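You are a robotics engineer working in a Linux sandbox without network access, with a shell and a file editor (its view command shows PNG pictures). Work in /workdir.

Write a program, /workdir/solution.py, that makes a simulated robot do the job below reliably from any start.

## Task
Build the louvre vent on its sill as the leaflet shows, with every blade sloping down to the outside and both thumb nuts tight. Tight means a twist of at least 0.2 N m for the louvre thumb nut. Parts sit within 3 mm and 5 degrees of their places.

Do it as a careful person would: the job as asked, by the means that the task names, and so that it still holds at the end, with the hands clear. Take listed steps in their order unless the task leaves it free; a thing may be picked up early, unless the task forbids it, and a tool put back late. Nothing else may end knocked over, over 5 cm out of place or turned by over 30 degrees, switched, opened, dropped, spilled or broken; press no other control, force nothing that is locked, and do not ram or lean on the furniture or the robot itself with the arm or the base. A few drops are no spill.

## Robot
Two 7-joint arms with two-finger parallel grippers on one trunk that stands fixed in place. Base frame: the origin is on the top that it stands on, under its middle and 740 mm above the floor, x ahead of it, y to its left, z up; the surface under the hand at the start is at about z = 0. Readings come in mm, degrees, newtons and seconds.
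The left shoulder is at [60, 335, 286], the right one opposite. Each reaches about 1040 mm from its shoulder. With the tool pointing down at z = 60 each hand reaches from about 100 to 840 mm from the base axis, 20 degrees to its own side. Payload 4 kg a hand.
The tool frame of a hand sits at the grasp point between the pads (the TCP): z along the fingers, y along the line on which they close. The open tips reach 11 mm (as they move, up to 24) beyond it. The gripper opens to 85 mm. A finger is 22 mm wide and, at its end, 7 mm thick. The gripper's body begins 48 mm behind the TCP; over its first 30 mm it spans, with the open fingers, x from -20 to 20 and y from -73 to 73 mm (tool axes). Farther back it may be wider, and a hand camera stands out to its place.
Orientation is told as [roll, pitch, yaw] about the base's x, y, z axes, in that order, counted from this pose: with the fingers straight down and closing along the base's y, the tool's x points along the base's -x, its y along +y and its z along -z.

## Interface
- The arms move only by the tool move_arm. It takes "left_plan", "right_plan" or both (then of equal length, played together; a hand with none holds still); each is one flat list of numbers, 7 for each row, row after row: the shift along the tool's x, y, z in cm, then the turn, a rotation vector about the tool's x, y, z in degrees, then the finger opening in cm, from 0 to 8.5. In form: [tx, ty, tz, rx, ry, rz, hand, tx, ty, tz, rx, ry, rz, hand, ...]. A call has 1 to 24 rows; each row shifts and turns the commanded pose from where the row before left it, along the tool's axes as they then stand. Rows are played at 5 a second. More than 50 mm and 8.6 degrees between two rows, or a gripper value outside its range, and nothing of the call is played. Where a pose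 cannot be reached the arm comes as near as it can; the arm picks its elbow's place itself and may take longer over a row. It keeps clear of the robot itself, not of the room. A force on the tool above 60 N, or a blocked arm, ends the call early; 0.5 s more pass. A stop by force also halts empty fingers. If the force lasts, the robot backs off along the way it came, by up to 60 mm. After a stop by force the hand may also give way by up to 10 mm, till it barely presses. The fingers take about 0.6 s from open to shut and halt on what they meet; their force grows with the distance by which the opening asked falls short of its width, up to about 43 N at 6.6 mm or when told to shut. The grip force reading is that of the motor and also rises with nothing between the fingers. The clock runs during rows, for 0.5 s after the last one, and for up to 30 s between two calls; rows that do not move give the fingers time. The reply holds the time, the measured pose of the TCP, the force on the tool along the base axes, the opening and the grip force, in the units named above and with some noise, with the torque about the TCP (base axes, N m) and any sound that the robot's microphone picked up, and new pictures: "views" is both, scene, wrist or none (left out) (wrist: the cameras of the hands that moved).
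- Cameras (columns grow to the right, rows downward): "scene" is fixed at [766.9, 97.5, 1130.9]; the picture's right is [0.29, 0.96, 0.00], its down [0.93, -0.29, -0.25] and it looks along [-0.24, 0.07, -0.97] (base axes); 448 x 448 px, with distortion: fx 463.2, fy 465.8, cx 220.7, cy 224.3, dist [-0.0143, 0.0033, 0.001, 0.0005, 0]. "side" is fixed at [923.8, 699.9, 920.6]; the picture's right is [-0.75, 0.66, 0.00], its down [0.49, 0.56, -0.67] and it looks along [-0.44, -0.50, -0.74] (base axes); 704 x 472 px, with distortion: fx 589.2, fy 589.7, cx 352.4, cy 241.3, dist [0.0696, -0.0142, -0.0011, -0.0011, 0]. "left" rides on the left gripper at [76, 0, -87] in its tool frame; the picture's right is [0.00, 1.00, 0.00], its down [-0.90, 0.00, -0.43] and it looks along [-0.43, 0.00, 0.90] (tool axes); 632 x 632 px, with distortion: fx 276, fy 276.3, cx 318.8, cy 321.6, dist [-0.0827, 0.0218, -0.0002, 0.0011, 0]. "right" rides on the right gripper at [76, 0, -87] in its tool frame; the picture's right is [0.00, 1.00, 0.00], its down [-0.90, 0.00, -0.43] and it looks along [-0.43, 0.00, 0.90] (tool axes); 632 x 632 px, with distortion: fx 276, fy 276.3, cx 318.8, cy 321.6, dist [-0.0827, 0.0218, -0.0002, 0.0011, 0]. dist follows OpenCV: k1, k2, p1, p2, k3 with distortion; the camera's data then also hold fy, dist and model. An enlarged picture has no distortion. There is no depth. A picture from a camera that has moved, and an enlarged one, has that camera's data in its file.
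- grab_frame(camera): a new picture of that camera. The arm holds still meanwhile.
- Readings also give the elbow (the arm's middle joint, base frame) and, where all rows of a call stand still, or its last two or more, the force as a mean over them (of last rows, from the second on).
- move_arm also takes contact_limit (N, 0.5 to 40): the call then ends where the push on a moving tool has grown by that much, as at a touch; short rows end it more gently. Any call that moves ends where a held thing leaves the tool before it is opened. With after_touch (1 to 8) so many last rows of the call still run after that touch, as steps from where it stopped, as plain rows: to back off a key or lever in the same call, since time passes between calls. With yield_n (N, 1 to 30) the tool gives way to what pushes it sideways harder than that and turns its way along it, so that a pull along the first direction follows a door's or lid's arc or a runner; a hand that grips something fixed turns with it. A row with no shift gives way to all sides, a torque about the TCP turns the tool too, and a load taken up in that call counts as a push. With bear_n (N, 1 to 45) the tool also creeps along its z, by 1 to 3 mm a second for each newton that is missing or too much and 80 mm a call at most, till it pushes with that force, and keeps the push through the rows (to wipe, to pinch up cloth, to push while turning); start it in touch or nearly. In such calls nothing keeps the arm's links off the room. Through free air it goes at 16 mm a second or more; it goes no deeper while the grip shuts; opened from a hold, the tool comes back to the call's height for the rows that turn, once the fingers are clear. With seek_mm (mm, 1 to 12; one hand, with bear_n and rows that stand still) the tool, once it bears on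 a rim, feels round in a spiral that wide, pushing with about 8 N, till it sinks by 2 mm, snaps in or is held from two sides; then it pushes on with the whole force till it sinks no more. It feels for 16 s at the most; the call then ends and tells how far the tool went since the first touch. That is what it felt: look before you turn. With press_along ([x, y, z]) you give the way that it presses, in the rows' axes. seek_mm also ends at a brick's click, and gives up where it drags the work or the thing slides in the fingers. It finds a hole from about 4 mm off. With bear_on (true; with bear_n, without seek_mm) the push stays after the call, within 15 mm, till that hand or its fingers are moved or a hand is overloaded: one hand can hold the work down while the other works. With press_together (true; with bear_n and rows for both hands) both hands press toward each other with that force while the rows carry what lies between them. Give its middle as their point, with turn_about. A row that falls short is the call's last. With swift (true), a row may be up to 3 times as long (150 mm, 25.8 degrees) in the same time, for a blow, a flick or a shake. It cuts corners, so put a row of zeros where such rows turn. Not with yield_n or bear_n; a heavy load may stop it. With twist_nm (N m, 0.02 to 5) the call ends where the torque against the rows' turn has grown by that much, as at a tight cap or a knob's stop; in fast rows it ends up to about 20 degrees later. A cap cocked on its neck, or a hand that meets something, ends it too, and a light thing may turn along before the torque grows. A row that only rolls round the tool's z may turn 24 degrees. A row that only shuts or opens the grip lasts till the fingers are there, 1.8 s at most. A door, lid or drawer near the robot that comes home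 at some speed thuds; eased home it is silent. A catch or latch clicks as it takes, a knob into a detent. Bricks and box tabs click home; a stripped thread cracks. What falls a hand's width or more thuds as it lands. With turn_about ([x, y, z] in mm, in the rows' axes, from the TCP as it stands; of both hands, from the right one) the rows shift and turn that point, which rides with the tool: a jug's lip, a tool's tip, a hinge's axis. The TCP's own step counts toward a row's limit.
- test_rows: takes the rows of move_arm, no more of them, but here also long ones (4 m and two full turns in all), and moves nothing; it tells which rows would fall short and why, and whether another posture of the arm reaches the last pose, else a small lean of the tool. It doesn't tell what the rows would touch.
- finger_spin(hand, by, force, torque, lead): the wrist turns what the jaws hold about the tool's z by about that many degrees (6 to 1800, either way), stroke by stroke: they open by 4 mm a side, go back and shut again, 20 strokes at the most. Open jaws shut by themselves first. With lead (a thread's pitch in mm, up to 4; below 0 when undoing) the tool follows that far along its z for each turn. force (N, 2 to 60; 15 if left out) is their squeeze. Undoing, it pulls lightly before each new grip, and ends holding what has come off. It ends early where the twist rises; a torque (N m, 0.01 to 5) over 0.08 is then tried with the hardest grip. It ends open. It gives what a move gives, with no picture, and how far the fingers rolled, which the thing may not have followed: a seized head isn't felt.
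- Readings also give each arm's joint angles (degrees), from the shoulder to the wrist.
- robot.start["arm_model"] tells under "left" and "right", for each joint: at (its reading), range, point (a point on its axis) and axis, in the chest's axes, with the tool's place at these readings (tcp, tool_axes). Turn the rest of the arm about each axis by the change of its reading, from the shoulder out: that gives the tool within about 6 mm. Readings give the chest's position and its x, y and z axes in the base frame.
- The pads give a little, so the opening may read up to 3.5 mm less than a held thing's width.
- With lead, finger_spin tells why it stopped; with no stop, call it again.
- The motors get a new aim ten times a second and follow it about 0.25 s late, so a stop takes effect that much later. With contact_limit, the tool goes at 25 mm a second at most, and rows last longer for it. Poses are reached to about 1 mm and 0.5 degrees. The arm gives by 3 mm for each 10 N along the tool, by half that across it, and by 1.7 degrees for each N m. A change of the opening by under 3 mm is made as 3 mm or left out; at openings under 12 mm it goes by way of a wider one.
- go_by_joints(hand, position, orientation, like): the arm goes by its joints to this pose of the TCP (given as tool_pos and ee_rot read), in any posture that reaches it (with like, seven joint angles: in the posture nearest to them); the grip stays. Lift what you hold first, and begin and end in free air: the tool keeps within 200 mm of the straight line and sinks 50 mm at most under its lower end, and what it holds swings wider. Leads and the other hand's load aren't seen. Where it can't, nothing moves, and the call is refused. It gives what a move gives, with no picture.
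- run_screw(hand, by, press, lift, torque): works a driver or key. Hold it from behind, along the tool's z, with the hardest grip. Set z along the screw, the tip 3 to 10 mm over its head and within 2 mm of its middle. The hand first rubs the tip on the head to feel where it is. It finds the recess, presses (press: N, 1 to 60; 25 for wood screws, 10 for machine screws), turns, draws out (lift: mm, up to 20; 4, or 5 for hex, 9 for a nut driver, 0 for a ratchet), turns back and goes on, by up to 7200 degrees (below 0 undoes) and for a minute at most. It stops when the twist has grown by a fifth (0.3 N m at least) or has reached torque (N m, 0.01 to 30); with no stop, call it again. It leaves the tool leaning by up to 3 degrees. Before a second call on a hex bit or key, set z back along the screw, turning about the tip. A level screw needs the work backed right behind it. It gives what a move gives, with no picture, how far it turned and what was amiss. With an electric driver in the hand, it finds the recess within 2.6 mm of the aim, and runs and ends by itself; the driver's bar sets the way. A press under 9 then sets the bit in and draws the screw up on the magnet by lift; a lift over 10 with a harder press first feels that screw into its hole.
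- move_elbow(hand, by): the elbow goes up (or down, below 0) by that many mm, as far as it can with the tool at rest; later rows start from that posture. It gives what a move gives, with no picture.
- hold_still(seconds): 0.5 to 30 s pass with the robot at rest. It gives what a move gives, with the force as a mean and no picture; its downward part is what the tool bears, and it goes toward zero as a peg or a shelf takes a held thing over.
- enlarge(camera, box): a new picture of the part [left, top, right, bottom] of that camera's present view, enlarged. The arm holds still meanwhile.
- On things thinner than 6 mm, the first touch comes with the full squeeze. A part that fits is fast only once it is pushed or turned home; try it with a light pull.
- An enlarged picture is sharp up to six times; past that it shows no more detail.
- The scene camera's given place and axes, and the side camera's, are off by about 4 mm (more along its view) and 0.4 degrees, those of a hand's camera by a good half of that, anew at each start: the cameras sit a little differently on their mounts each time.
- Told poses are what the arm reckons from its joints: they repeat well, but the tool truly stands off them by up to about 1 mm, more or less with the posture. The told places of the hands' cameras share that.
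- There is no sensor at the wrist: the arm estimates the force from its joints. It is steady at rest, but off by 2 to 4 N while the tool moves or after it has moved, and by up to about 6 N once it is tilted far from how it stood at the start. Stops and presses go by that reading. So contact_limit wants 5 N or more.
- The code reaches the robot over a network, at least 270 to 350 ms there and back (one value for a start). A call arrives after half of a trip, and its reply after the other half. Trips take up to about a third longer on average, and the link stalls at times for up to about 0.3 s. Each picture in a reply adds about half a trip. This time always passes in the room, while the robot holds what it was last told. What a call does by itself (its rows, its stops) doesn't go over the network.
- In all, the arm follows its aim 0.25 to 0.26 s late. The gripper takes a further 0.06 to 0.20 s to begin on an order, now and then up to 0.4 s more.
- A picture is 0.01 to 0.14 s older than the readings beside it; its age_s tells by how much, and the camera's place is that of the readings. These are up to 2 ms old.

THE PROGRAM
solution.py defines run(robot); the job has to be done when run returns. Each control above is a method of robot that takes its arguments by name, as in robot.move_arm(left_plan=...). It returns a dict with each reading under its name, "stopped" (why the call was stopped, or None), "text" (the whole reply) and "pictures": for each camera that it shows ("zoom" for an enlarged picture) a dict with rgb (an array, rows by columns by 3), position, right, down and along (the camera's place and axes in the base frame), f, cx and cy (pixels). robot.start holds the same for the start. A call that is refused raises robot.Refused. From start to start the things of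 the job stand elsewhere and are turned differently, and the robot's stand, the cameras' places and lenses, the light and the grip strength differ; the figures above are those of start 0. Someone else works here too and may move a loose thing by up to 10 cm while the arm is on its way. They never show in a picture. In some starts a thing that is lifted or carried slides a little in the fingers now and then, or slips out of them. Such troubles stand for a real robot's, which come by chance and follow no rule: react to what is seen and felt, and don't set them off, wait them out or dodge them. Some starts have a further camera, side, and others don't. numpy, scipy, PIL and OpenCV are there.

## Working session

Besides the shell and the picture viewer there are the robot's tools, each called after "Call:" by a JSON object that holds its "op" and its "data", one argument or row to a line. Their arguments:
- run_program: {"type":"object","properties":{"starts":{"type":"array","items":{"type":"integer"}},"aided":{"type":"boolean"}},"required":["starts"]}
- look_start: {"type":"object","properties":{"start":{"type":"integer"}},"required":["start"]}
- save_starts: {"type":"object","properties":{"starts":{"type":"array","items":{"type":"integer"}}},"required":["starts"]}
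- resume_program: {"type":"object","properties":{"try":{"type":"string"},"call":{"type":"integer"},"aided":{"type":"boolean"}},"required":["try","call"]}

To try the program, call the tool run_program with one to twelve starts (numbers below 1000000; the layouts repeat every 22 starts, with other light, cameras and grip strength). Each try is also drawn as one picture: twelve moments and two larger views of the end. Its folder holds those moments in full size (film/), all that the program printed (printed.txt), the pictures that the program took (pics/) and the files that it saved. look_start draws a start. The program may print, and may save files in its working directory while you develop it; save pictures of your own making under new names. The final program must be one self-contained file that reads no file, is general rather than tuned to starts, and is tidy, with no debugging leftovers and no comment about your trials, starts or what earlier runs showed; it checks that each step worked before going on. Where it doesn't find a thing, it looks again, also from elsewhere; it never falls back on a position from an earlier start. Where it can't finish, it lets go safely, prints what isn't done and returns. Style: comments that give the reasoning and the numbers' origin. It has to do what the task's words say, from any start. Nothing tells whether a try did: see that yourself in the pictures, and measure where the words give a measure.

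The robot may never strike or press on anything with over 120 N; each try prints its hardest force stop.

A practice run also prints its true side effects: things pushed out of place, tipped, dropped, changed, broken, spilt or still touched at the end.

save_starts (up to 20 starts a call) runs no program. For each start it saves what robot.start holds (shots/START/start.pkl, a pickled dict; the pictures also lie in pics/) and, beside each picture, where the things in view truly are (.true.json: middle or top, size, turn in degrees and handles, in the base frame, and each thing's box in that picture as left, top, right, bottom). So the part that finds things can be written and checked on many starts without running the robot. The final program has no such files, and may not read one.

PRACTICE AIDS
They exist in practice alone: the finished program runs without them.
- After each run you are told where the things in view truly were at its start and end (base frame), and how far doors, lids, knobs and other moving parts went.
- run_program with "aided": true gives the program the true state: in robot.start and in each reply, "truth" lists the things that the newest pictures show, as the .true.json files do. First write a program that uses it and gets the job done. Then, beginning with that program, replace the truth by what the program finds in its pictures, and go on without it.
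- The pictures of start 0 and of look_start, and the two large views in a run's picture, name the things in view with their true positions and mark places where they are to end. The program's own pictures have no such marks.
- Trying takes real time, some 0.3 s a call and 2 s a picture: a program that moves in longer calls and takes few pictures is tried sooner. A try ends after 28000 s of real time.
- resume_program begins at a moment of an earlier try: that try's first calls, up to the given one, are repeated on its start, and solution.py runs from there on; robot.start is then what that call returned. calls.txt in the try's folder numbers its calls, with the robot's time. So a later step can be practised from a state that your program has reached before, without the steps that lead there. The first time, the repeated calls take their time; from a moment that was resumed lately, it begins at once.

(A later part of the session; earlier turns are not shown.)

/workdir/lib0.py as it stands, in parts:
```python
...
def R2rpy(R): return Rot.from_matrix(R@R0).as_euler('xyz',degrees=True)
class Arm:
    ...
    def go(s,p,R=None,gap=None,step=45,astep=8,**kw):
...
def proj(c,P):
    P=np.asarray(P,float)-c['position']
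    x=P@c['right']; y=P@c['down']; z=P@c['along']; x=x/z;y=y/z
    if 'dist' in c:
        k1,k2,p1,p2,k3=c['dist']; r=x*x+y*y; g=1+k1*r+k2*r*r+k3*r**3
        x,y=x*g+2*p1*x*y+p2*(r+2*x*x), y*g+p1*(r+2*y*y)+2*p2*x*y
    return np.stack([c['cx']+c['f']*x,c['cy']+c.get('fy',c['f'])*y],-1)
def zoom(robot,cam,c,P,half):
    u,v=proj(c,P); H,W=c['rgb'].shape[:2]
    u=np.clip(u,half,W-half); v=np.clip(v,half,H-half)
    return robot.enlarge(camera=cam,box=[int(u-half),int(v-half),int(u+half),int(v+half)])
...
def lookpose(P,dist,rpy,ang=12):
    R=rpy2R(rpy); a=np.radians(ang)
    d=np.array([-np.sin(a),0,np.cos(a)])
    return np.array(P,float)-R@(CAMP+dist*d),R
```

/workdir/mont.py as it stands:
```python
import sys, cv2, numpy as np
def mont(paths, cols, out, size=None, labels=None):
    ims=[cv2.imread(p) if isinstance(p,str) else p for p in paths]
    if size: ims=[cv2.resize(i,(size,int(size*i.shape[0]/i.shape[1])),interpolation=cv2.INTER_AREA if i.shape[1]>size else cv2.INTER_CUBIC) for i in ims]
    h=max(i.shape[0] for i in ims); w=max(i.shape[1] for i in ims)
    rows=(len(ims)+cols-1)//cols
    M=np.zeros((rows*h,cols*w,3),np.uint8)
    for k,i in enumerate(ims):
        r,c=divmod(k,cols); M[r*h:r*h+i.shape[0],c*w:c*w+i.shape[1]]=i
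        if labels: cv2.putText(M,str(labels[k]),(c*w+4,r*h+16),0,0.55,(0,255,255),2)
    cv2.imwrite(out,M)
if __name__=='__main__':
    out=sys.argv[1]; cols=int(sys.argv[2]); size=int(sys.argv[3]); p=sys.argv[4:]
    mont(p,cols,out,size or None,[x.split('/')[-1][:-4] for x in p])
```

Call:
{"op": "run_program", "data": {
  "starts": [0]
}}

```text
start 0: the program ran to its end; ended at 36 s after 21 calls; force stops 0; side effects: none; picture: runs/005_start0/film.png
truly, at the start (base frame, mm): blade holder middle [568.0, -8.0, 20.0], turned 81.0 degrees; blade holder middle [545.0, 348.0, 20.0], turned 82.0 degrees; louvre blade middle [577.0, 144.0, 31.0], turned 96.0 degrees; blade holder middle [546.0, -104.0, 20.0], turned 98.0 degrees; blade holder middle [572.0, 438.0, 20.0], turned 75.0 degrees; louvre blade middle [542.0, 140.0, 31.0], turned 96.0 degrees; blade holder middle [427.0, -37.0, 20.0], turned 76.0 degrees; blade holder middle [333.0, 381.0, 20.0], turned 125.0 degrees; louvre blade middle [508.0, 136.0, 31.0], turned 96.0 degrees; blade holder middle [490.0, -32.0, 20.0], turned 101.0 degrees; blade holder middle [425.0, 378.0, 20.0], turned 92.0 degrees; louvre blade middle [473.0, 132.0, 31.0], turned 96.0 degrees; louvre head middle [311.0, 529.0, 6.0], turned 163.0 degrees; jamb channel middle [358.0, -49.0, 80.0], turned 120.0 degrees; jamb channel middle [455.0, 296.0, 80.0], turned -81.0 degrees; louvre thumb nut middle [477.0, -140.0, 8.0], turned 72.0 degrees
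truly, at the end (base frame, mm): blade holder middle [568.0, -8.0, 20.0], turned 81.0 degrees; blade holder middle [545.0, 348.0, 20.0], turned 82.0 degrees; louvre blade middle [577.0, 144.0, 31.0], turned 96.0 degrees; blade holder middle [546.0, -104.0, 20.0], turned 98.0 degrees; blade holder middle [572.0, 438.0, 20.0], turned 75.0 degrees; louvre blade middle [542.0, 140.0, 31.0], turned 96.0 degrees; blade holder middle [427.0, -37.0, 20.0], turned 76.0 degrees; blade holder middle [333.0, 381.0, 20.0], turned 125.0 degrees; louvre blade middle [508.0, 136.0, 31.0], turned 96.0 degrees; blade holder middle [490.0, -32.0, 20.0], turned 101.0 degrees; blade holder middle [425.0, 378.0, 20.0], turned 92.0 degrees; louvre blade middle [473.0, 132.0, 31.0], turned 96.0 degrees; louvre head middle [311.0, 529.0, 6.0], turned 163.0 degrees; jamb channel middle [358.0, -49.0, 80.0], turned 120.0 degrees; jamb channel middle [455.0, 296.0, 80.0], turned -81.0 degrees; louvre thumb nut middle [477.0, -140.0, 8.0], turned 72.0 degrees
right -> [ 370 -280  380] [370.1, -279.5, 379.6] [0.0, 0.0, 0.0] [-1.9, 2.2, -1.9] 85.2 [6.2, 0.1, -2.8, 93.1, 0.0, 86.8, 171.0] 2.5
left -> [520 400 300] [520.4, 399.0, 300.6] [0.1, 0.0, 0.0] [0.1, 0.2, 0.2] 85.2 [-31.4, 26.2, -36.3, 79.1, 15.5, 79.6, 175.2] 5.2
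left -> [600.2 438.  158. ] [599.9, 437.6, 158.9] [0.0, -0.1, 0.0] [-0.3, -0.7, 0.4] 85.2 [-31.3, 45.7, -38.5, 75.9, 28.7, 68.1, 170.7] 7.6
left -> [527.4 438.  153.6] [527.9, 437.9, 152.7] [-0.1, -29.9, 0.2] [-0.9, -0.2, 1.2] 85.2 [-51.4, 27.8, -43.0, 122.8, 58.4, 12.1, 141.5] 10.9
left -> [544.  389.5 149.2] [544.0, 388.5, 149.1] [-0.1, -34.8, 60.3] [-0.4, 0.2, 1.5] 85.2 [19.1, 30.1, 8.1, 111.6, 50.7, 38.7, 66.7] 14.3
left -> [572.  381.9 149.2] [572.3, 382.1, 148.6] [-0.1, -35.1, 90.1] [-1.5, 1.8, 0.3] 85.2 [18.7, 42.0, 8.5, 86.8, 32.3, 63.5, 60.2] 16.5
left -> [608.  395.1 149.2] [607.5, 394.5, 149.2] [0.1, -35.0, 129.9] [-1.2, 0.4, 1.1] 85.2 [10.4, 60.2, 12.7, 47.2, 14.5, 97.3, 47.2] 19.1
left -> [520 400 330] [519.5, 399.7, 329.8] [-0.1, -0.3, -0.1] [-0.5, 0.6, -1.2] 85.2 [-32.9, 25.7, -39.1, 75.0, 15.9, 84.5, 175.3] 24.1
left -> [398.2 240.  308. ] [398.6, 240.0, 308.2] [-0.1, -0.2, 0.0] [-0.6, 0.7, -0.6] 85.2 [-24.2, 10.2, -45.7, 98.4, 7.6, 74.3, 156.9] 26.7
left -> [313.9 240.  299.2] [313.8, 240.3, 298.9] [-0.1, -35.2, 0.1] [1.5, -1.6, 0.8] 85.2 [-12.2, -32.2, -28.1, 135.6, -8.1, 39.2, 168.1] 29.2
left -> [331.2 307.2 287.5] [330.4, 307.7, 287.9] [-0.1, -45.1, -60.0] [1.2, -2.8, 0.1] 85.2 [96.3, -82.7, 36.9, 131.8, 47.2, 75.5, 175.6] 33.4
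SHORT : [[1.0, -0.0001, 0.0], [0.0001, 1.0, 0.0], [0.0, 0.0, 1.0]]
left -> [370.  317.6 287.5] [359.8, 314.5, 287.8] [0.4, -45.1, -83.6] [-0.3, -1.9, 1.3] 85.2 [133.8, -101.1, 11.8, 115.3, 51.6, 117.3, 175.4] 35.8
```

```bash
cd /workdir; python3 mont.py v/a.png 3 0 $(ls runs/005_start0/pics/*zoom.png)
```

```text
(no output)
```

View /workdir/v/a.png

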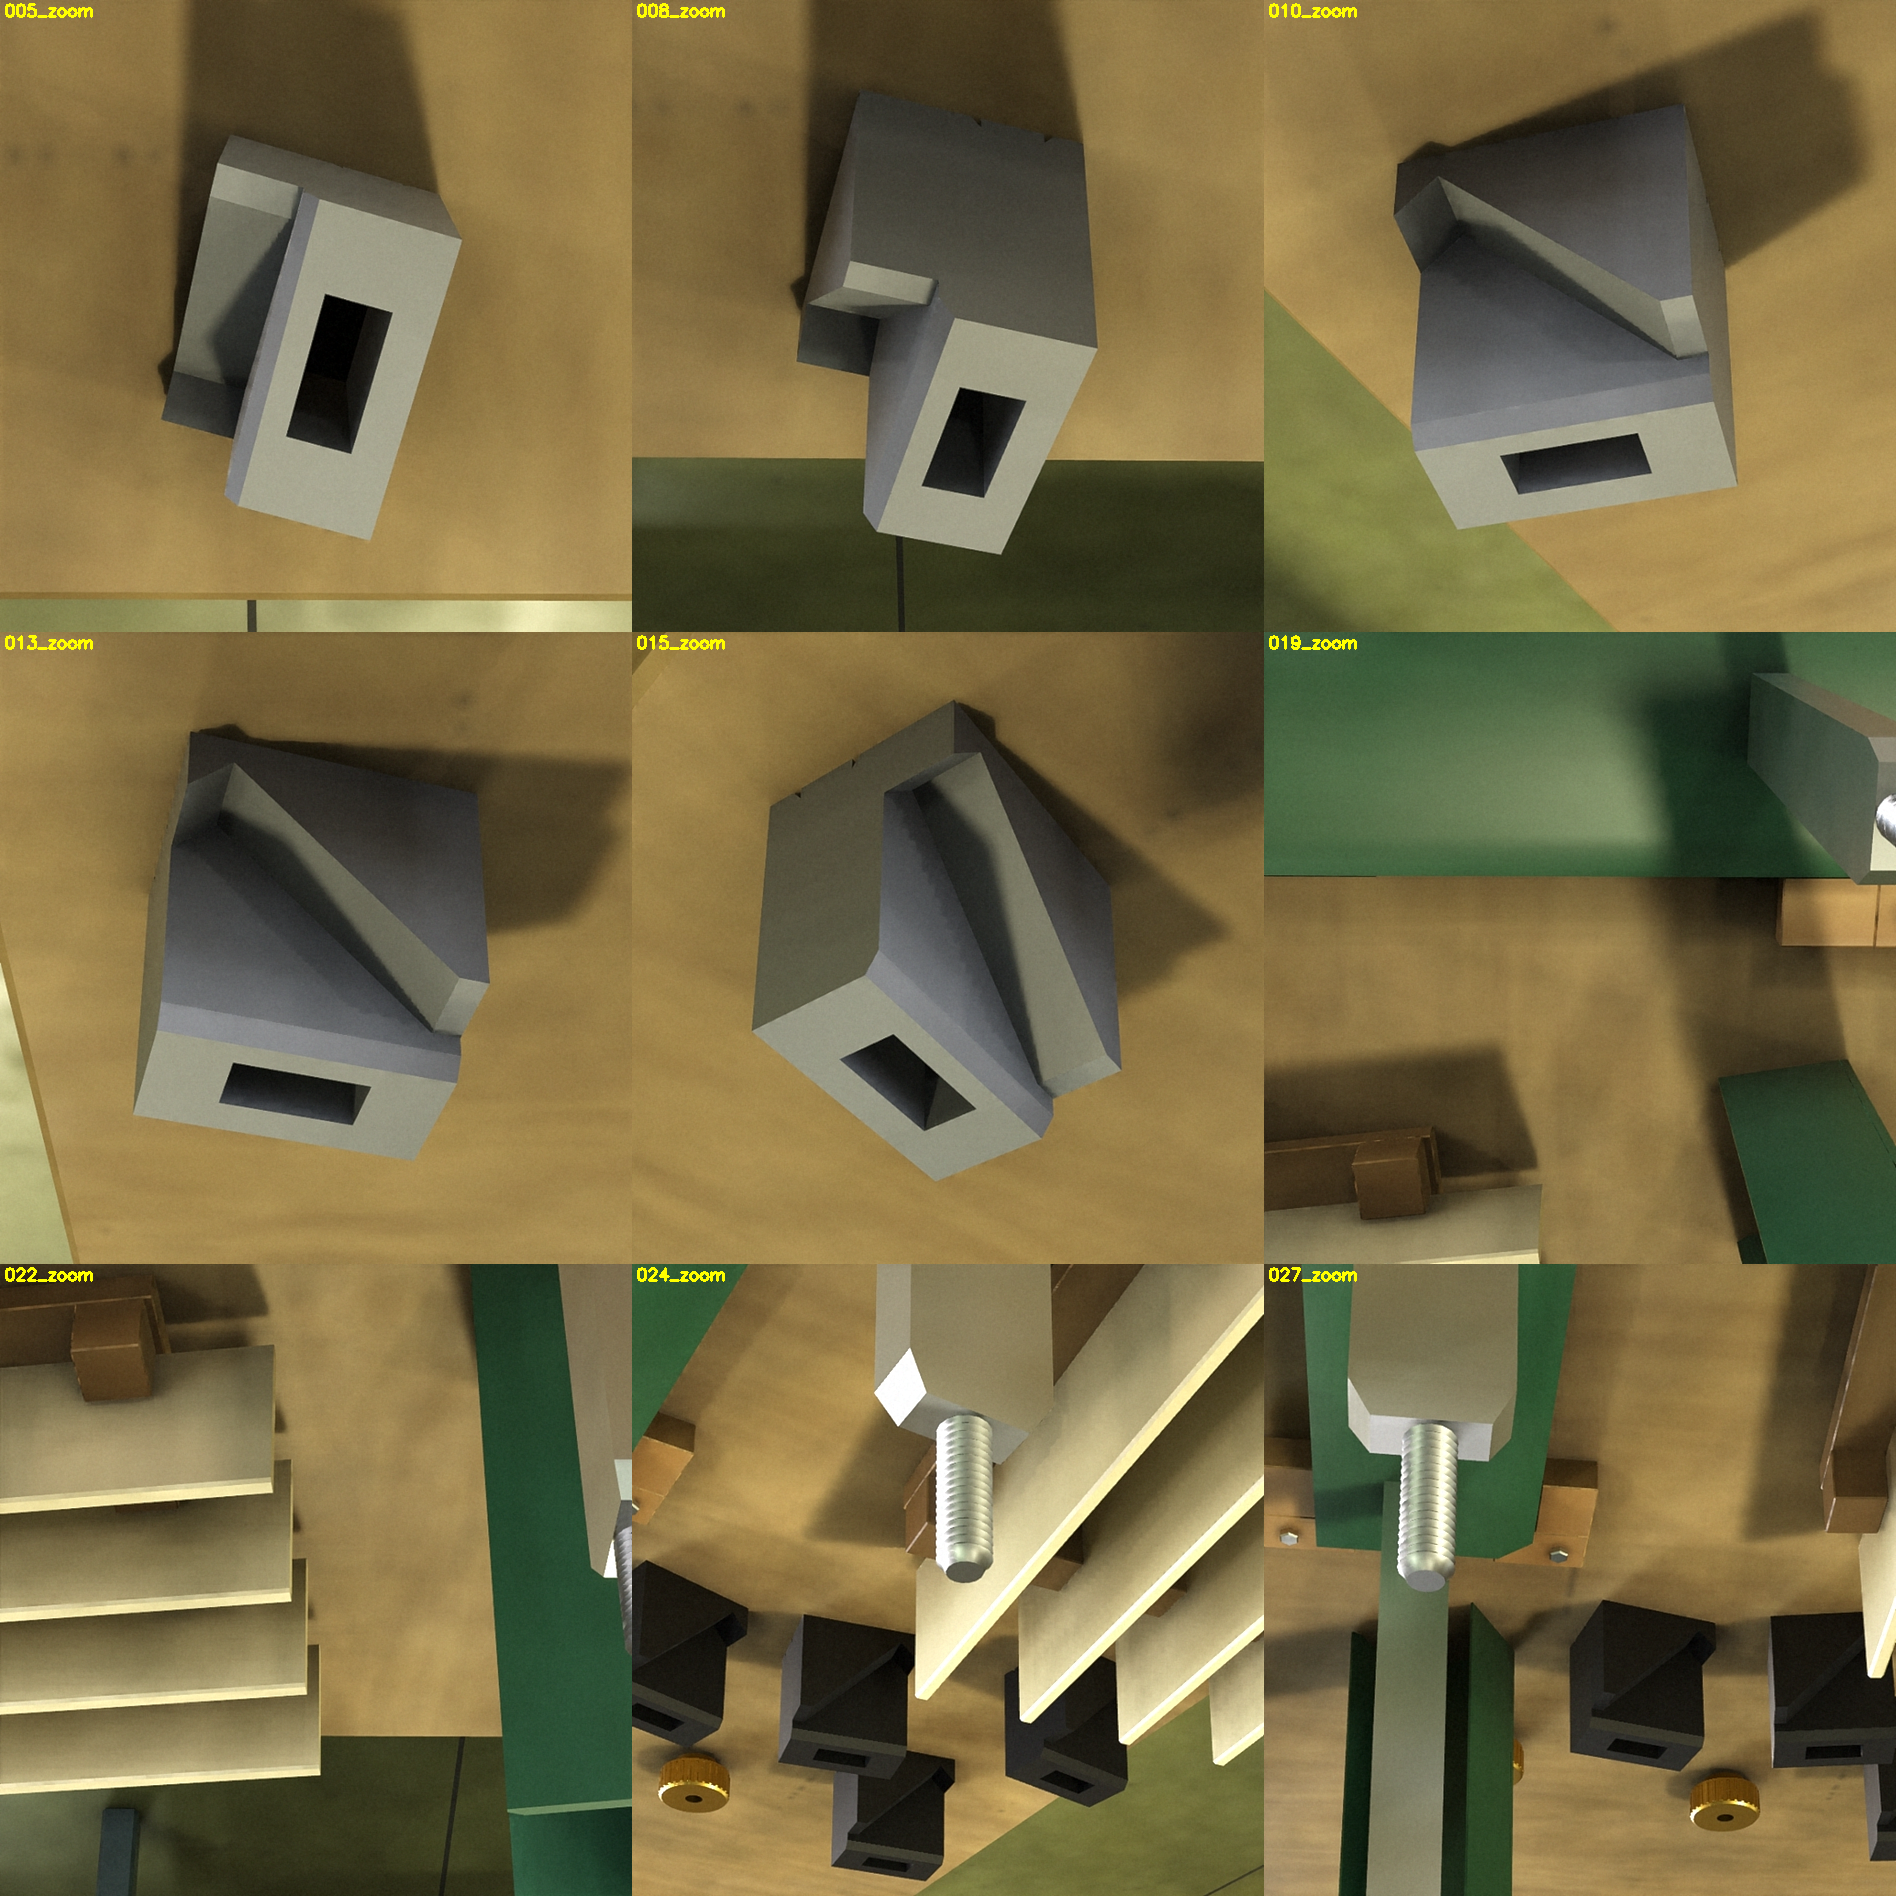

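```bash
cd /workdir; cat > tri.py <<'EOF'
import json,numpy as np
from lib0 import *
from scipy.optimize import least_squares
def cam(run,n):
    c=json.load(open(f'runs/{run}/pics/{n}.json'))
    for k in('position','right','down','along'): c[k]=np.array(c[k])
    return c
def corr(c,x):
    M=np.stack([c['right'],c['down'],c['along']],1); M2=M@Rot.from_rotvec(np.radians(x[3:6])).as_matrix()
    return dict(c,position=c['position']+M@x[:3],right=M2[:,0],down=M2[:,1],along=M2[:,2])
def bundle(run,obs,P0,he=None):
    names=sorted({k for o in obs.values() for k in o}); C={n:cam(run,n) for n in obs}
    def res(x):
        r=[x[:3]/3,x[3:6]/.3] if he is None else [(x[:6]-he)*100]
        for j,(n,o) in enumerate(obs.items()):
            d=x[6+3*len(names)+3*j:][:3]; r.append(d/0.3)
            c=corr(C[n],x); c['position']=c['position']+d
            for k,uv in o.items():
                i=names.index(k); r.append(proj(c,x[6+3*i:9+3*i])-uv)
        return np.concatenate(r)
    s=least_squares(res,np.r_[np.zeros(6),np.tile(P0,len(names)),np.zeros(3*len(obs))])
    print('handeye',s.x[:6].round(2),'rms',np.sqrt(np.mean(s.fun**2)), s.x[6+3*len(names):].round(2))
    return {k:s.x[6+3*i:9+3*i] for i,k in enumerate(names)}
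if __name__=='__main__':
  obs={'005_zoom':dict(A=(461,239),B=(370,540),C=(238,506),D=(318,199),h1=(325,294),h2=(392,313),h3=(351,453),h4=(286,436),E=(303,187),F=(224,494),G=(217,162),H=(210,199),b1=(231,135),b2=(438,194),V=(174,372),S=(162,419)),
  '008_zoom':dict(A=(465,348),B=(369,554),C=(245,531),D=(323,318),h1=(328,387),h2=(394,401),h3=(352,497),h4=(289,485),G=(218,261),H=(212,287),F=(231,513),b1=(229,92),b2=(451,143),S=(165,361)),
  '010_zoom':dict(A=(473,485),B=(194,529),C=(151,451),D=(450,402),h1=(373,433),h2=(388,473),h3=(254,494),h4=(236,456),E=(445,373),F=(148,424),G=(428,295),H=(396,300),V=(175,177),S=(130,214),b1=(420,104),b4=(134,164)),
  '013_zoom':dict(A=(415,528),B=(134,481),C=(158,398),D=(457,450),E=(461,422),F=(161,370),h1=(371,454),h2=(353,493),h3=(219,471),h4=(233,431),G=(489,351),H=(459,346),V=(234,131),S=(189,152),b1=(477,163),b4=(191,100)),
  '015_zoom':dict(A=(304,548),B=(120,398),C=(234,343),D=(410,505),F=(248,316),h1=(344,476),h2=(293,498),h3=(208,427),h4=(262,402),G=(489,437),H=(471,418),V=(348,121),S=(323,121),b4=(323,68))}
  P=bundle('005_start0',obs,[572,438,20])
  o=(P['h1']+P['h2']+P['h3']+P['h4'])/4; y=P['A']-P['B']+P['D']-P['C']; y[2]=0;y/=np.linalg.norm(y); x=np.array([y[1],-y[0],0]); print(o,np.degrees(np.arctan2(x[1],x[0])))
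  for k,p in P.items(): print(k,np.round([(p-o)@x,(p-o)@y,p[2]],2))
EOF
python3 tri.py
```

```text
handeye [ 1.68  0.05 -0.09  0.02 -0.05 -0.26] rms 0.5790238463318251 [-0.06  0.24 -0.22 -0.04 -0.2   0.1   0.11  0.04  0.02 -0.1  -0.03 -0.02
  0.09 -0.04  0.12]
[573.94855553 441.78367218  40.96140078] 74.93660477693834
A [10.08 20.23 40.81]
B [ 10.11 -20.21  40.89]
C [ -8.14 -20.14  41.03]
D [-8.11 20.22 40.89]
E [-10.18  20.34  37.75]
F [-10.19 -20.17  37.98]
G [-21.22  20.23  34.81]
H [-21.    15.96  34.56]
S [-21.3  -20.14  10.54]
V [-21.17 -14.22   4.76]
b1 [-21.12  20.1    0.54]
b2 [10.11 20.13  0.16]
b4 [-21.4  -20.26   0.8 ]
h1 [-4.34  9.4  40.88]
h2 [ 4.38  9.43 40.94]
h3 [ 4.39 -9.42 40.98]
h4 [-4.43 -9.41 41.04]
```

```bash
cd /workdir; cat > t1.py <<'EOF'
from tri import *
he=np.array([1.68,0.05,-0.09,0.02,-0.05,-0.26])
obs={'024_zoom':dict(tip=(333,309),t1=(266,162),t2=(293,133),c1=(243,129),c2=(278,84),t3=(395,170),t4=(367,199),c3=(422,120)),
'027_zoom':dict(tip=(163,317),t1=(106,189),t2=(101,151),c1=(85,160),c2=(84,114),t3=(229,157),t4=(226,196),c3=(253,118))}
P=bundle('005_start0',obs,[335,260,170],he)
for k,p in P.items(): print(k,p.round(1))
EOF
python3 t1.py
cat lib0.py > solution.py; cat >> solution.py <<'EOF'
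def run(robot):
    L=Arm(robot,'left'); Rr=Arm(robot,'right')
    Rr.go([370,-280,380],[0,0,0])
    def see(P,d,rpy,half,A=L):
        p,R=lookpose(P,d,rpy)
        o=A.go(p,R,views='wrist')
        zoom(robot,A.h,o['pictures'][A.h],P,half)
    see([335,285,10],420,[0,0,0],53)
    see([335,285,10],420,[0,25,0],53)
    see([335,285,10],420,[0,-10,90],53)
    see([455,296,160],220,[0,0,90],53)
    see([455,296,160],220,[0,-30,90],53)
    see([455,296,160],220,[0,20,40],53)
    see([311,529,12],380,[0,0,70],110)
    see([425,495,12],280,[0,0,70],53)
    see([425,495,12],280,[0,-35,70],53)
    L.go([450,100,330],[0,0,20])
    o=Rr.go([450,-250,250],[0,0,-90],views='both')
    see([477,-140,10],200,[0,-45,-90],53,Rr)
    see([477,-140,10],200,[0,0,-90],53,Rr)
    o=robot.grab_frame(camera='side')
    zoom(robot,'side',o['pictures']['side'],[450,100,400],80)
EOF
```

```text
handeye [ 1.68  0.05 -0.09  0.02 -0.05 -0.26] rms 1.7189647393008833 [-0.01  0.03 -0.31  0.01 -0.03  0.31]
c1 [340.5 277.5 175.9]
c2 [340.5 285.4 176. ]
c3 [358.6 285.4 174. ]
t1 [343.  278.3 180. ]
t2 [342.5 285.2 180.9]
t3 [356.2 283.7 179.2]
t4 [356.3 277.7 179.3]
tip [349.7 281.3 198.1]
```

Call:
{"op": "run_program", "data": {
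  "starts": [0]
}}

```text
start 0: the program ran to its end; ended at 41 s after 27 calls; force stops 0; side effects: none; picture: runs/006_start0/film.png
truly, at the start (base frame, mm): blade holder middle [568.0, -8.0, 20.0], turned 81.0 degrees; blade holder middle [545.0, 348.0, 20.0], turned 82.0 degrees; louvre blade middle [577.0, 144.0, 31.0], turned 96.0 degrees; blade holder middle [546.0, -104.0, 20.0], turned 98.0 degrees; blade holder middle [572.0, 438.0, 20.0], turned 75.0 degrees; louvre blade middle [542.0, 140.0, 31.0], turned 96.0 degrees; blade holder middle [427.0, -37.0, 20.0], turned 76.0 degrees; blade holder middle [333.0, 381.0, 20.0], turned 125.0 degrees; louvre blade middle [508.0, 136.0, 31.0], turned 96.0 degrees; blade holder middle [490.0, -32.0, 20.0], turned 101.0 degrees; blade holder middle [425.0, 378.0, 20.0], turned 92.0 degrees; louvre blade middle [473.0, 132.0, 31.0], turned 96.0 degrees; louvre head middle [311.0, 529.0, 6.0], turned 163.0 degrees; jamb channel middle [358.0, -49.0, 80.0], turned 120.0 degrees; jamb channel middle [455.0, 296.0, 80.0], turned -81.0 degrees; louvre thumb nut middle [477.0, -140.0, 8.0], turned 72.0 degrees
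truly, at the end (base frame, mm): blade holder middle [568.0, -8.0, 20.0], turned 81.0 degrees; blade holder middle [545.0, 348.0, 20.0], turned 82.0 degrees; louvre blade middle [577.0, 144.0, 31.0], turned 96.0 degrees; blade holder middle [546.0, -104.0, 20.0], turned 98.0 degrees; blade holder middle [572.0, 438.0, 20.0], turned 75.0 degrees; louvre blade middle [542.0, 140.0, 31.0], turned 96.0 degrees; blade holder middle [427.0, -37.0, 20.0], turned 76.0 degrees; blade holder middle [333.0, 381.0, 20.0], turned 125.0 degrees; louvre blade middle [508.0, 136.0, 31.0], turned 96.0 degrees; blade holder middle [490.0, -32.0, 20.0], turned 101.0 degrees; blade holder middle [425.0, 378.0, 20.0], turned 92.0 degrees; louvre blade middle [473.0, 132.0, 31.0], turned 96.0 degrees; louvre head middle [311.0, 529.0, 6.0], turned 163.0 degrees; jamb channel middle [358.0, -49.0, 80.0], turned 120.0 degrees; jamb channel middle [455.0, 296.0, 80.0], turned -81.0 degrees; louvre thumb nut middle [477.0, -140.0, 8.0], turned 72.0 degrees
right -> [ 370 -280  380] [370.1, -279.5, 379.6] [0.0, 0.0, 0.0] [-1.9, 2.2, -1.9] 85.2 [6.2, 0.1, -2.8, 93.1, 0.0, 86.8, 171.0] 2.5
left -> [323.7 285.  333.8] [323.4, 284.8, 333.2] [-0.1, -0.1, 0.1] [1.2, -1.3, 0.2] 85.2 [-11.3, -5.5, -18.3, 106.5, -1.9, 78.5, 173.4] 4.0
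left -> [461.6 285.  308.3] [461.3, 285.5, 308.8] [-0.2, 25.0, -0.1] [-2.1, 0.9, 0.8] 85.2 [-5.0, 33.6, -18.0, 67.0, 4.7, 105.4, 168.0] 6.2
left -> [335.  217.6 326.9] [334.6, 217.8, 326.7] [-0.1, -10.0, 90.1] [0.6, 0.7, -0.9] 85.2 [16.6, 2.6, -15.1, 101.2, 9.4, 81.6, 56.4] 10.1
left -> [455.  326.3 288.2] [455.0, 327.6, 287.6] [0.0, -0.1, 90.1] [-1.1, 0.7, 0.7] 85.2 [-2.4, 13.4, -3.4, 94.9, 0.9, 71.8, 88.8] 12.4
left -> [455.  258.1 286.1] [455.0, 258.0, 285.8] [0.1, -30.1, 90.0] [0.0, 0.5, 0.2] 85.2 [25.8, 23.4, -5.8, 89.0, 27.7, 85.4, 52.0] 14.8
left -> [510.4 342.5 270.1] [509.7, 342.5, 270.1] [-0.3, 20.2, 40.1] [-0.5, -0.9, 1.0] 85.2 [-22.9, 36.1, -26.3, 69.9, 1.8, 92.3, 138.8] 18.0
left -> [310.  526.2 296.7] [309.1, 525.7, 296.5] [-0.3, 0.0, 70.0] [0.1, -0.5, -0.1] 85.2 [-51.5, 2.9, -13.4, 105.8, 0.4, 71.2, 147.9] 20.9
left -> [431.1 511.7 198.9] [429.9, 512.0, 199.3] [0.0, 0.1, 70.0] [-0.6, 0.7, 0.0] 85.2 [-38.5, 21.8, -16.4, 101.8, 7.1, 57.5, 129.4] 23.9
left -> [393.3 408.  175.3] [393.3, 407.5, 175.4] [0.1, -34.9, 70.2] [-1.3, 2.3, 0.9] 85.2 [22.1, 15.6, 5.1, 130.8, 51.4, 45.0, 51.7] 27.6
left -> [450 100 330] [449.7, 100.0, 330.0] [0.2, 0.0, 19.9] [-0.2, 0.6, 0.5] 85.2 [13.0, 22.0, -26.6, 77.3, 9.8, 83.1, 120.9] 30.6
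right -> [ 450 -250  250] [450.5, -249.6, 250.1] [-0.3, 0.0, -90.0] [0.2, 0.4, -1.5] 85.2 [13.5, 15.8, 2.7, 98.9, -0.9, 65.7, 79.5] 33.9
SHORT : [[1.0, 0.0001, 0.0], [-0.0001, 1.0, 0.0], [0.0, 0.0, 1.0]]
right -> [477.  -87.5 111.1] [467.0, -152.4, 168.1] [-0.2, -26.6, -89.8] [-1.8, -0.9, -2.4] 85.2 [43.4, 37.3, 9.4, 86.9, 16.4, 72.8, 47.9] 35.8
right -> [ 477.  -174.4  118.6] [476.6, -175.5, 119.8] [0.2, 0.0, -90.3] [-0.4, 1.3, -1.6] 85.2 [19.8, 31.0, -0.6, 102.8, 0.6, 46.1, 69.0] 38.7
```

```bash
cd /workdir; python3 mont.py v/a.png 3 0 $(ls runs/006_start0/pics/*zoom.png | head -6); python3 mont.py v/b.png 3 0 $(ls runs/006_start0/pics/*zoom.png | tail -6); cat runs/006_start0/pics/*zoom.json | tail -c 600
```

```text
_s": 0.077}{"position": [467.1, -47.0, 212.2], "right": [1.0, -0.0015, -0.0016], "down": [0.0003, -0.6128, 0.7902], "along": [-0.0022, -0.7902, -0.6128], "f": 1538.6, "cx": 234.2, "cy": 1123.6, "age_s": 0.081}{"position": [476.7, -100.5, 206.3], "right": [1.0, -0.0074, 0.0041], "down": [-0.0085, -0.9019, 0.4318], "along": [0.0004, -0.4319, -0.9019], "f": 1611.4, "cx": 321.3, "cy": 728.8, "age_s": 0.09}{"position": [923.8, 699.9, 920.6], "right": [-0.7488, 0.6628, 0.0], "down": [0.4932, 0.5572, -0.668], "along": [-0.4428, -0.5002, -0.7441], "f": 1770.1, "cx": 436.6, "cy": 671.7, "age_s": 0.088}
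```

View /workdir/v/a.png

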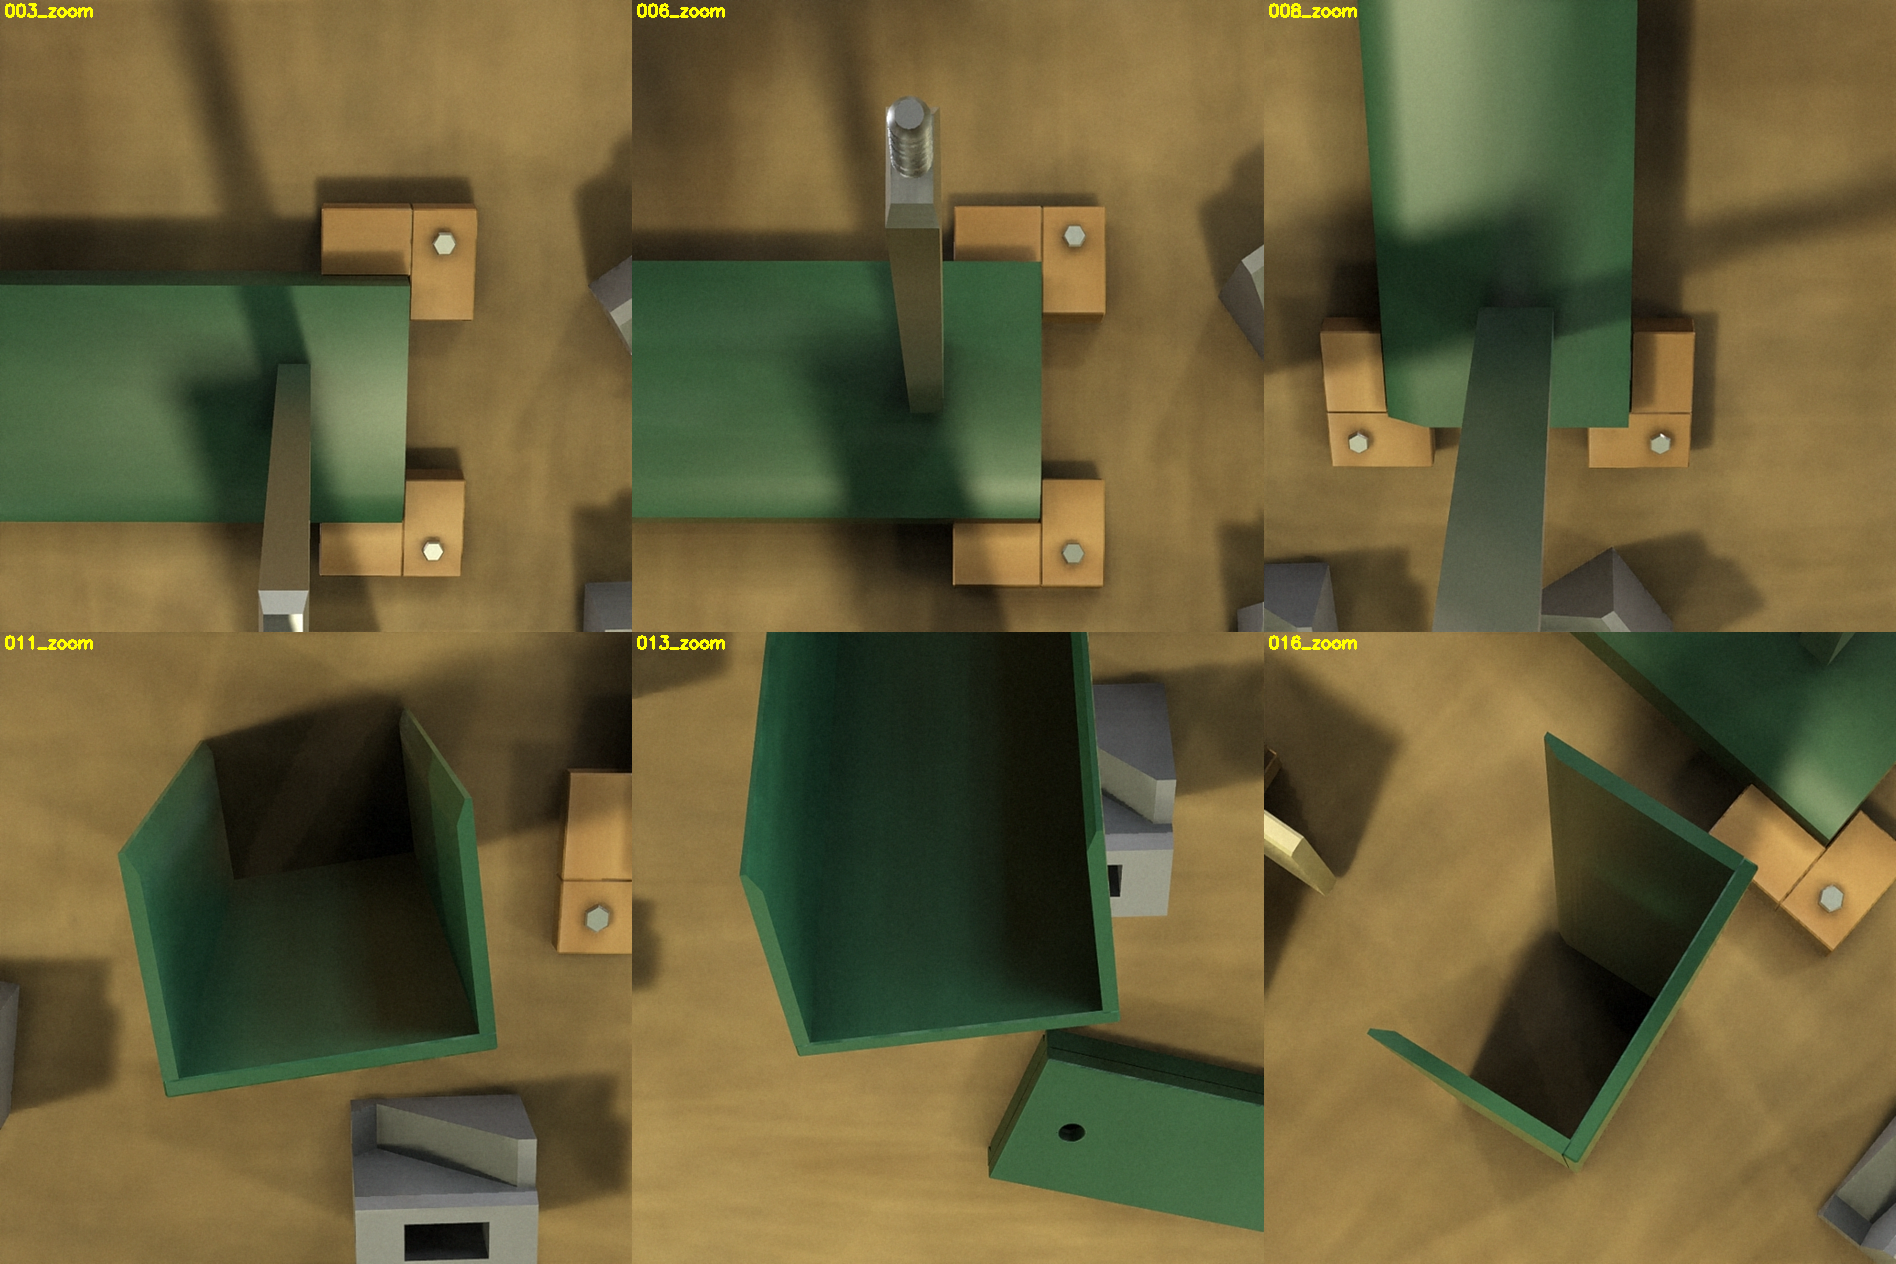

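View /workdir/v/b.png

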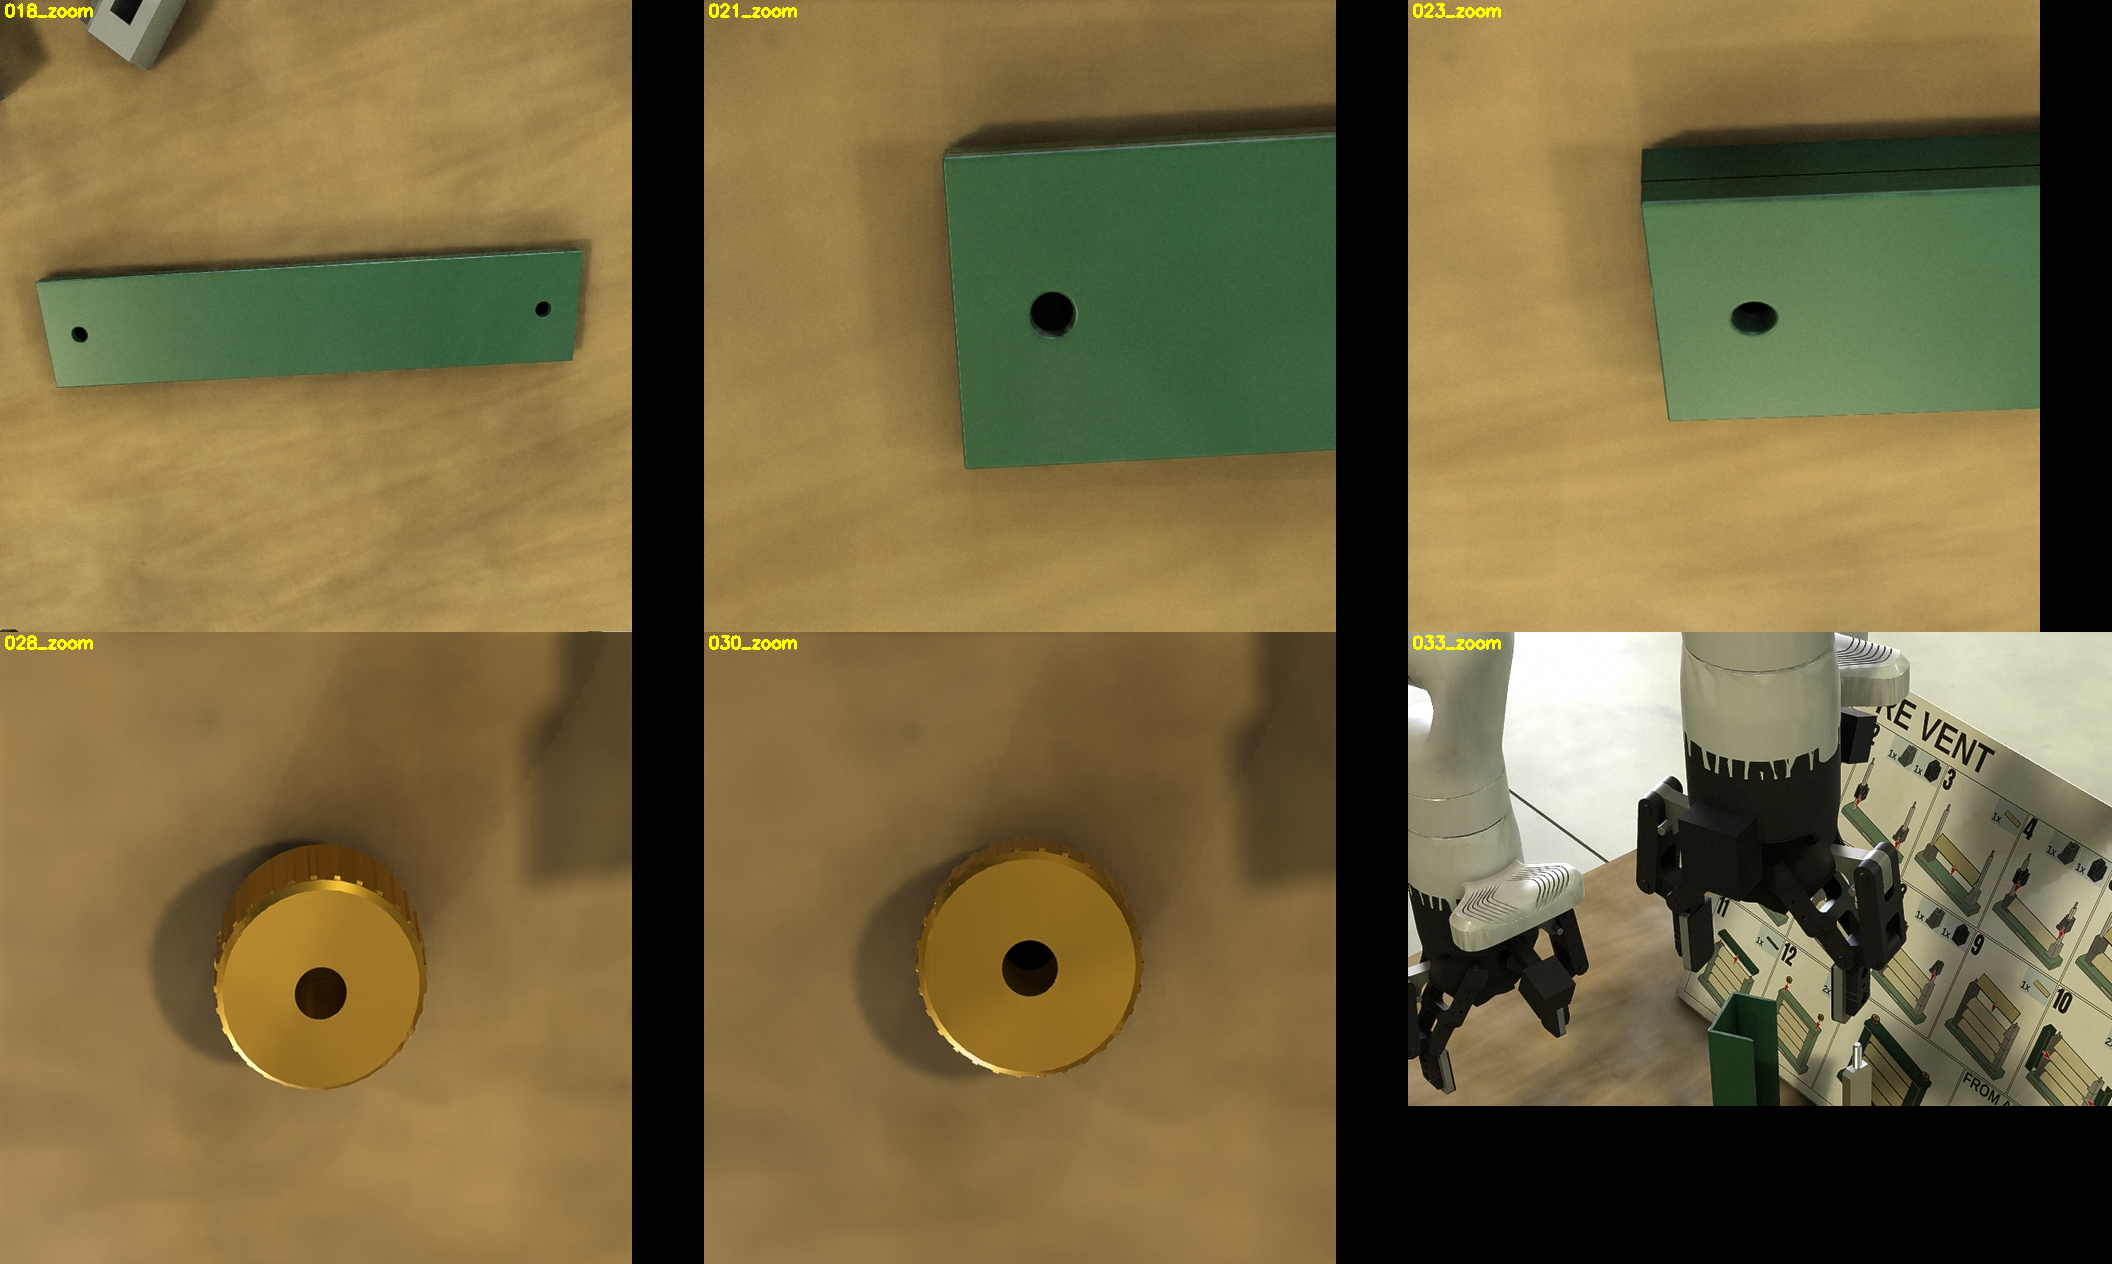

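```bash
cd /workdir; cat lib0.py > solution.py; cat >> solution.py <<'EOF'
def run(robot):
    L=Arm(robot,'left'); Rr=Arm(robot,'right')
    Rr.go([370,-280,380],[0,0,0])
    c=robot.start['pictures']['side']; log=[]
    P=np.array([520,330,330.])
    for name,gap in(('y',8.5),('y',4.0),('x',4.0),('x',0.4),('x',8.5)):
        d=P+[0,0,80]-c['position']; d/=np.linalg.norm(d)
        z=np.array([0,0,-1.]); z-=d*(z@d); z/=np.linalg.norm(z)
        if name=='y': y=-d; x=np.cross(y,z)
        else: x=d; y=np.cross(z,x)
        R=np.stack([x,y,z],1); print(R2rpy(R))
        p=P+[0,0,80]+z*90
        o=L.go(p,R,gap=gap); o=L.go(p,R,gap=gap);o=L.go(p,R,gap=gap)
        z=zoom(robot,'side',c,P+[0,0,80],100)
        log.append((o['left_tool_pos'],o['left_ee_rot'],o['left_finger_gap'],z['pictures']['zoom']))
    pickle.dump(log,open('grip.pkl','wb'))
EOF
cat > t1.py <<'EOF'
from tri import *
he=np.array([1.68,0.05,-0.09,0.02,-0.05,-0.26])
obs={'003_zoom':dict(s1=(411,286),s2=(402,522),n1=(444,243),n2=(433,551),k1=(477,209),k2=(461,575),k3=(321,209),k4=(320,575),k5=(473,319),k6=(464,480),p1=(279,364),p2=(310,364)),
'006_zoom':dict(s1=(410,262),s2=(408,517),n1=(442,236),n2=(441,553),k1=(473,207),k2=(470,584),k3=(323,207),k4=(321,584),k5=(473,313),k6=(471,479)),
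'008_zoom':dict(s1=(364,427),s2=(125,417),s3=(160,427),n1=(397,443),n2=(94,442),k1=(425,466),k2=(69,465),k3=(430,331),k4=(58,331),k5=(325,466),k6=(168,466),p1=(289,308))}
def pl(run,n,uv,z):
    c=corr(cam(run,n),he); d=c['along']+c['right']*(uv[0]-c['cx'])/c['f']+c['down']*(uv[1]-c['cy'])/c['f']
    return c['position']+d*(z-c['position'][2])/d[2]
P=bundle('006_start0',obs,[335,260,10],he)
for k,p in P.items(): print(k,p.round(1))
print([pl('006_start0','008_zoom',uv,19).round(1) for uv in[(160,427),(214,308),(289,308)]])
print([pl('006_start0','006_zoom',uv,19).round(1) for uv in[(279,411),(311,411)]])
print('head',[pl('006_start0','018_zoom',uv,12).round(1) for uv in[(79.5,334.5),(543,309),(37,283),(582,251),(573,360),(57,387)]])
print('hole',[pl('006_start0','021_zoom',uv,12).round(1) for uv in[(326,315),(373,315)]])
print('chan',[pl('006_start0','011_zoom',uv,160).round(1) for uv in[(120,224),(137,240),(178,448),(481,402),(458,192),(471,166),(497,415),(167,464)]])
print('nut',[pl('006_start0','030_zoom',uv,16).round(1) for uv in[(214,336),(439,336),(298,336),(354,336),(220,336),(432,336)]])
EOF
python3 t1.py
```

```text
handeye [ 1.68  0.05 -0.09  0.02 -0.05 -0.26] rms 0.33938758601056124 [ 0.05  0.25 -0.02 -0.05 -0.19 -0.01 -0.   -0.06  0.03]
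k1 [306.2 325.2   9.4]
k2 [401.5 325.1  10. ]
k3 [306.3 287.2   9.5]
k4 [401.4 287.2  10.1]
k5 [332.9 325.4   9.4]
k6 [374.9 325.   10.2]
n1 [314.  317.3  11.6]
n2 [393.9 317.3  12. ]
p1 [341.9 276.7  20.7]
p2 [  13.7  288.7 1417.5]
s1 [322.9 308.9  19.9]
s2 [385.  308.8  14.5]
s3 [322.   79.8 499.7]
[array([375.6, 309.6,  19. ]), array([360.5, 277.6,  19. ]), array([342.1, 277.5,  19. ])]
[array([359.5, 276.9,  19. ]), array([359.5, 284.8,  19. ])]
head [array([419.9, 494.9,  12. ]), array([203.8, 559.6,  12. ]), array([427.6, 466. ,  12. ]), array([180.9, 539.5,  12. ]), array([195.3, 589.2,  12. ]), array([443. , 514.8,  12. ])]
hole [array([422.6, 494.2,  12. ]), array([415.1, 496.9,  12. ])]
chan [array([479.7, 282.1, 160. ]), array([477.6, 284.1, 160. ]), array([473.3, 311.7, 160. ]), array([432.2, 305.2, 160. ]), array([436.4, 278. , 160. ]), array([434.9, 274.9, 160. ]), array([430. , 306.9, 160. ]), array([474.9, 313.9, 160. ])]
nut [array([ 465.9, -140.5,   16. ]), array([ 492.3, -140.6,   16. ]), array([ 475.7, -140.5,   16. ]), array([ 482.3, -140.6,   16. ]), array([ 466.6, -140.5,   16. ]), array([ 491.5, -140.6,   16. ])]
```

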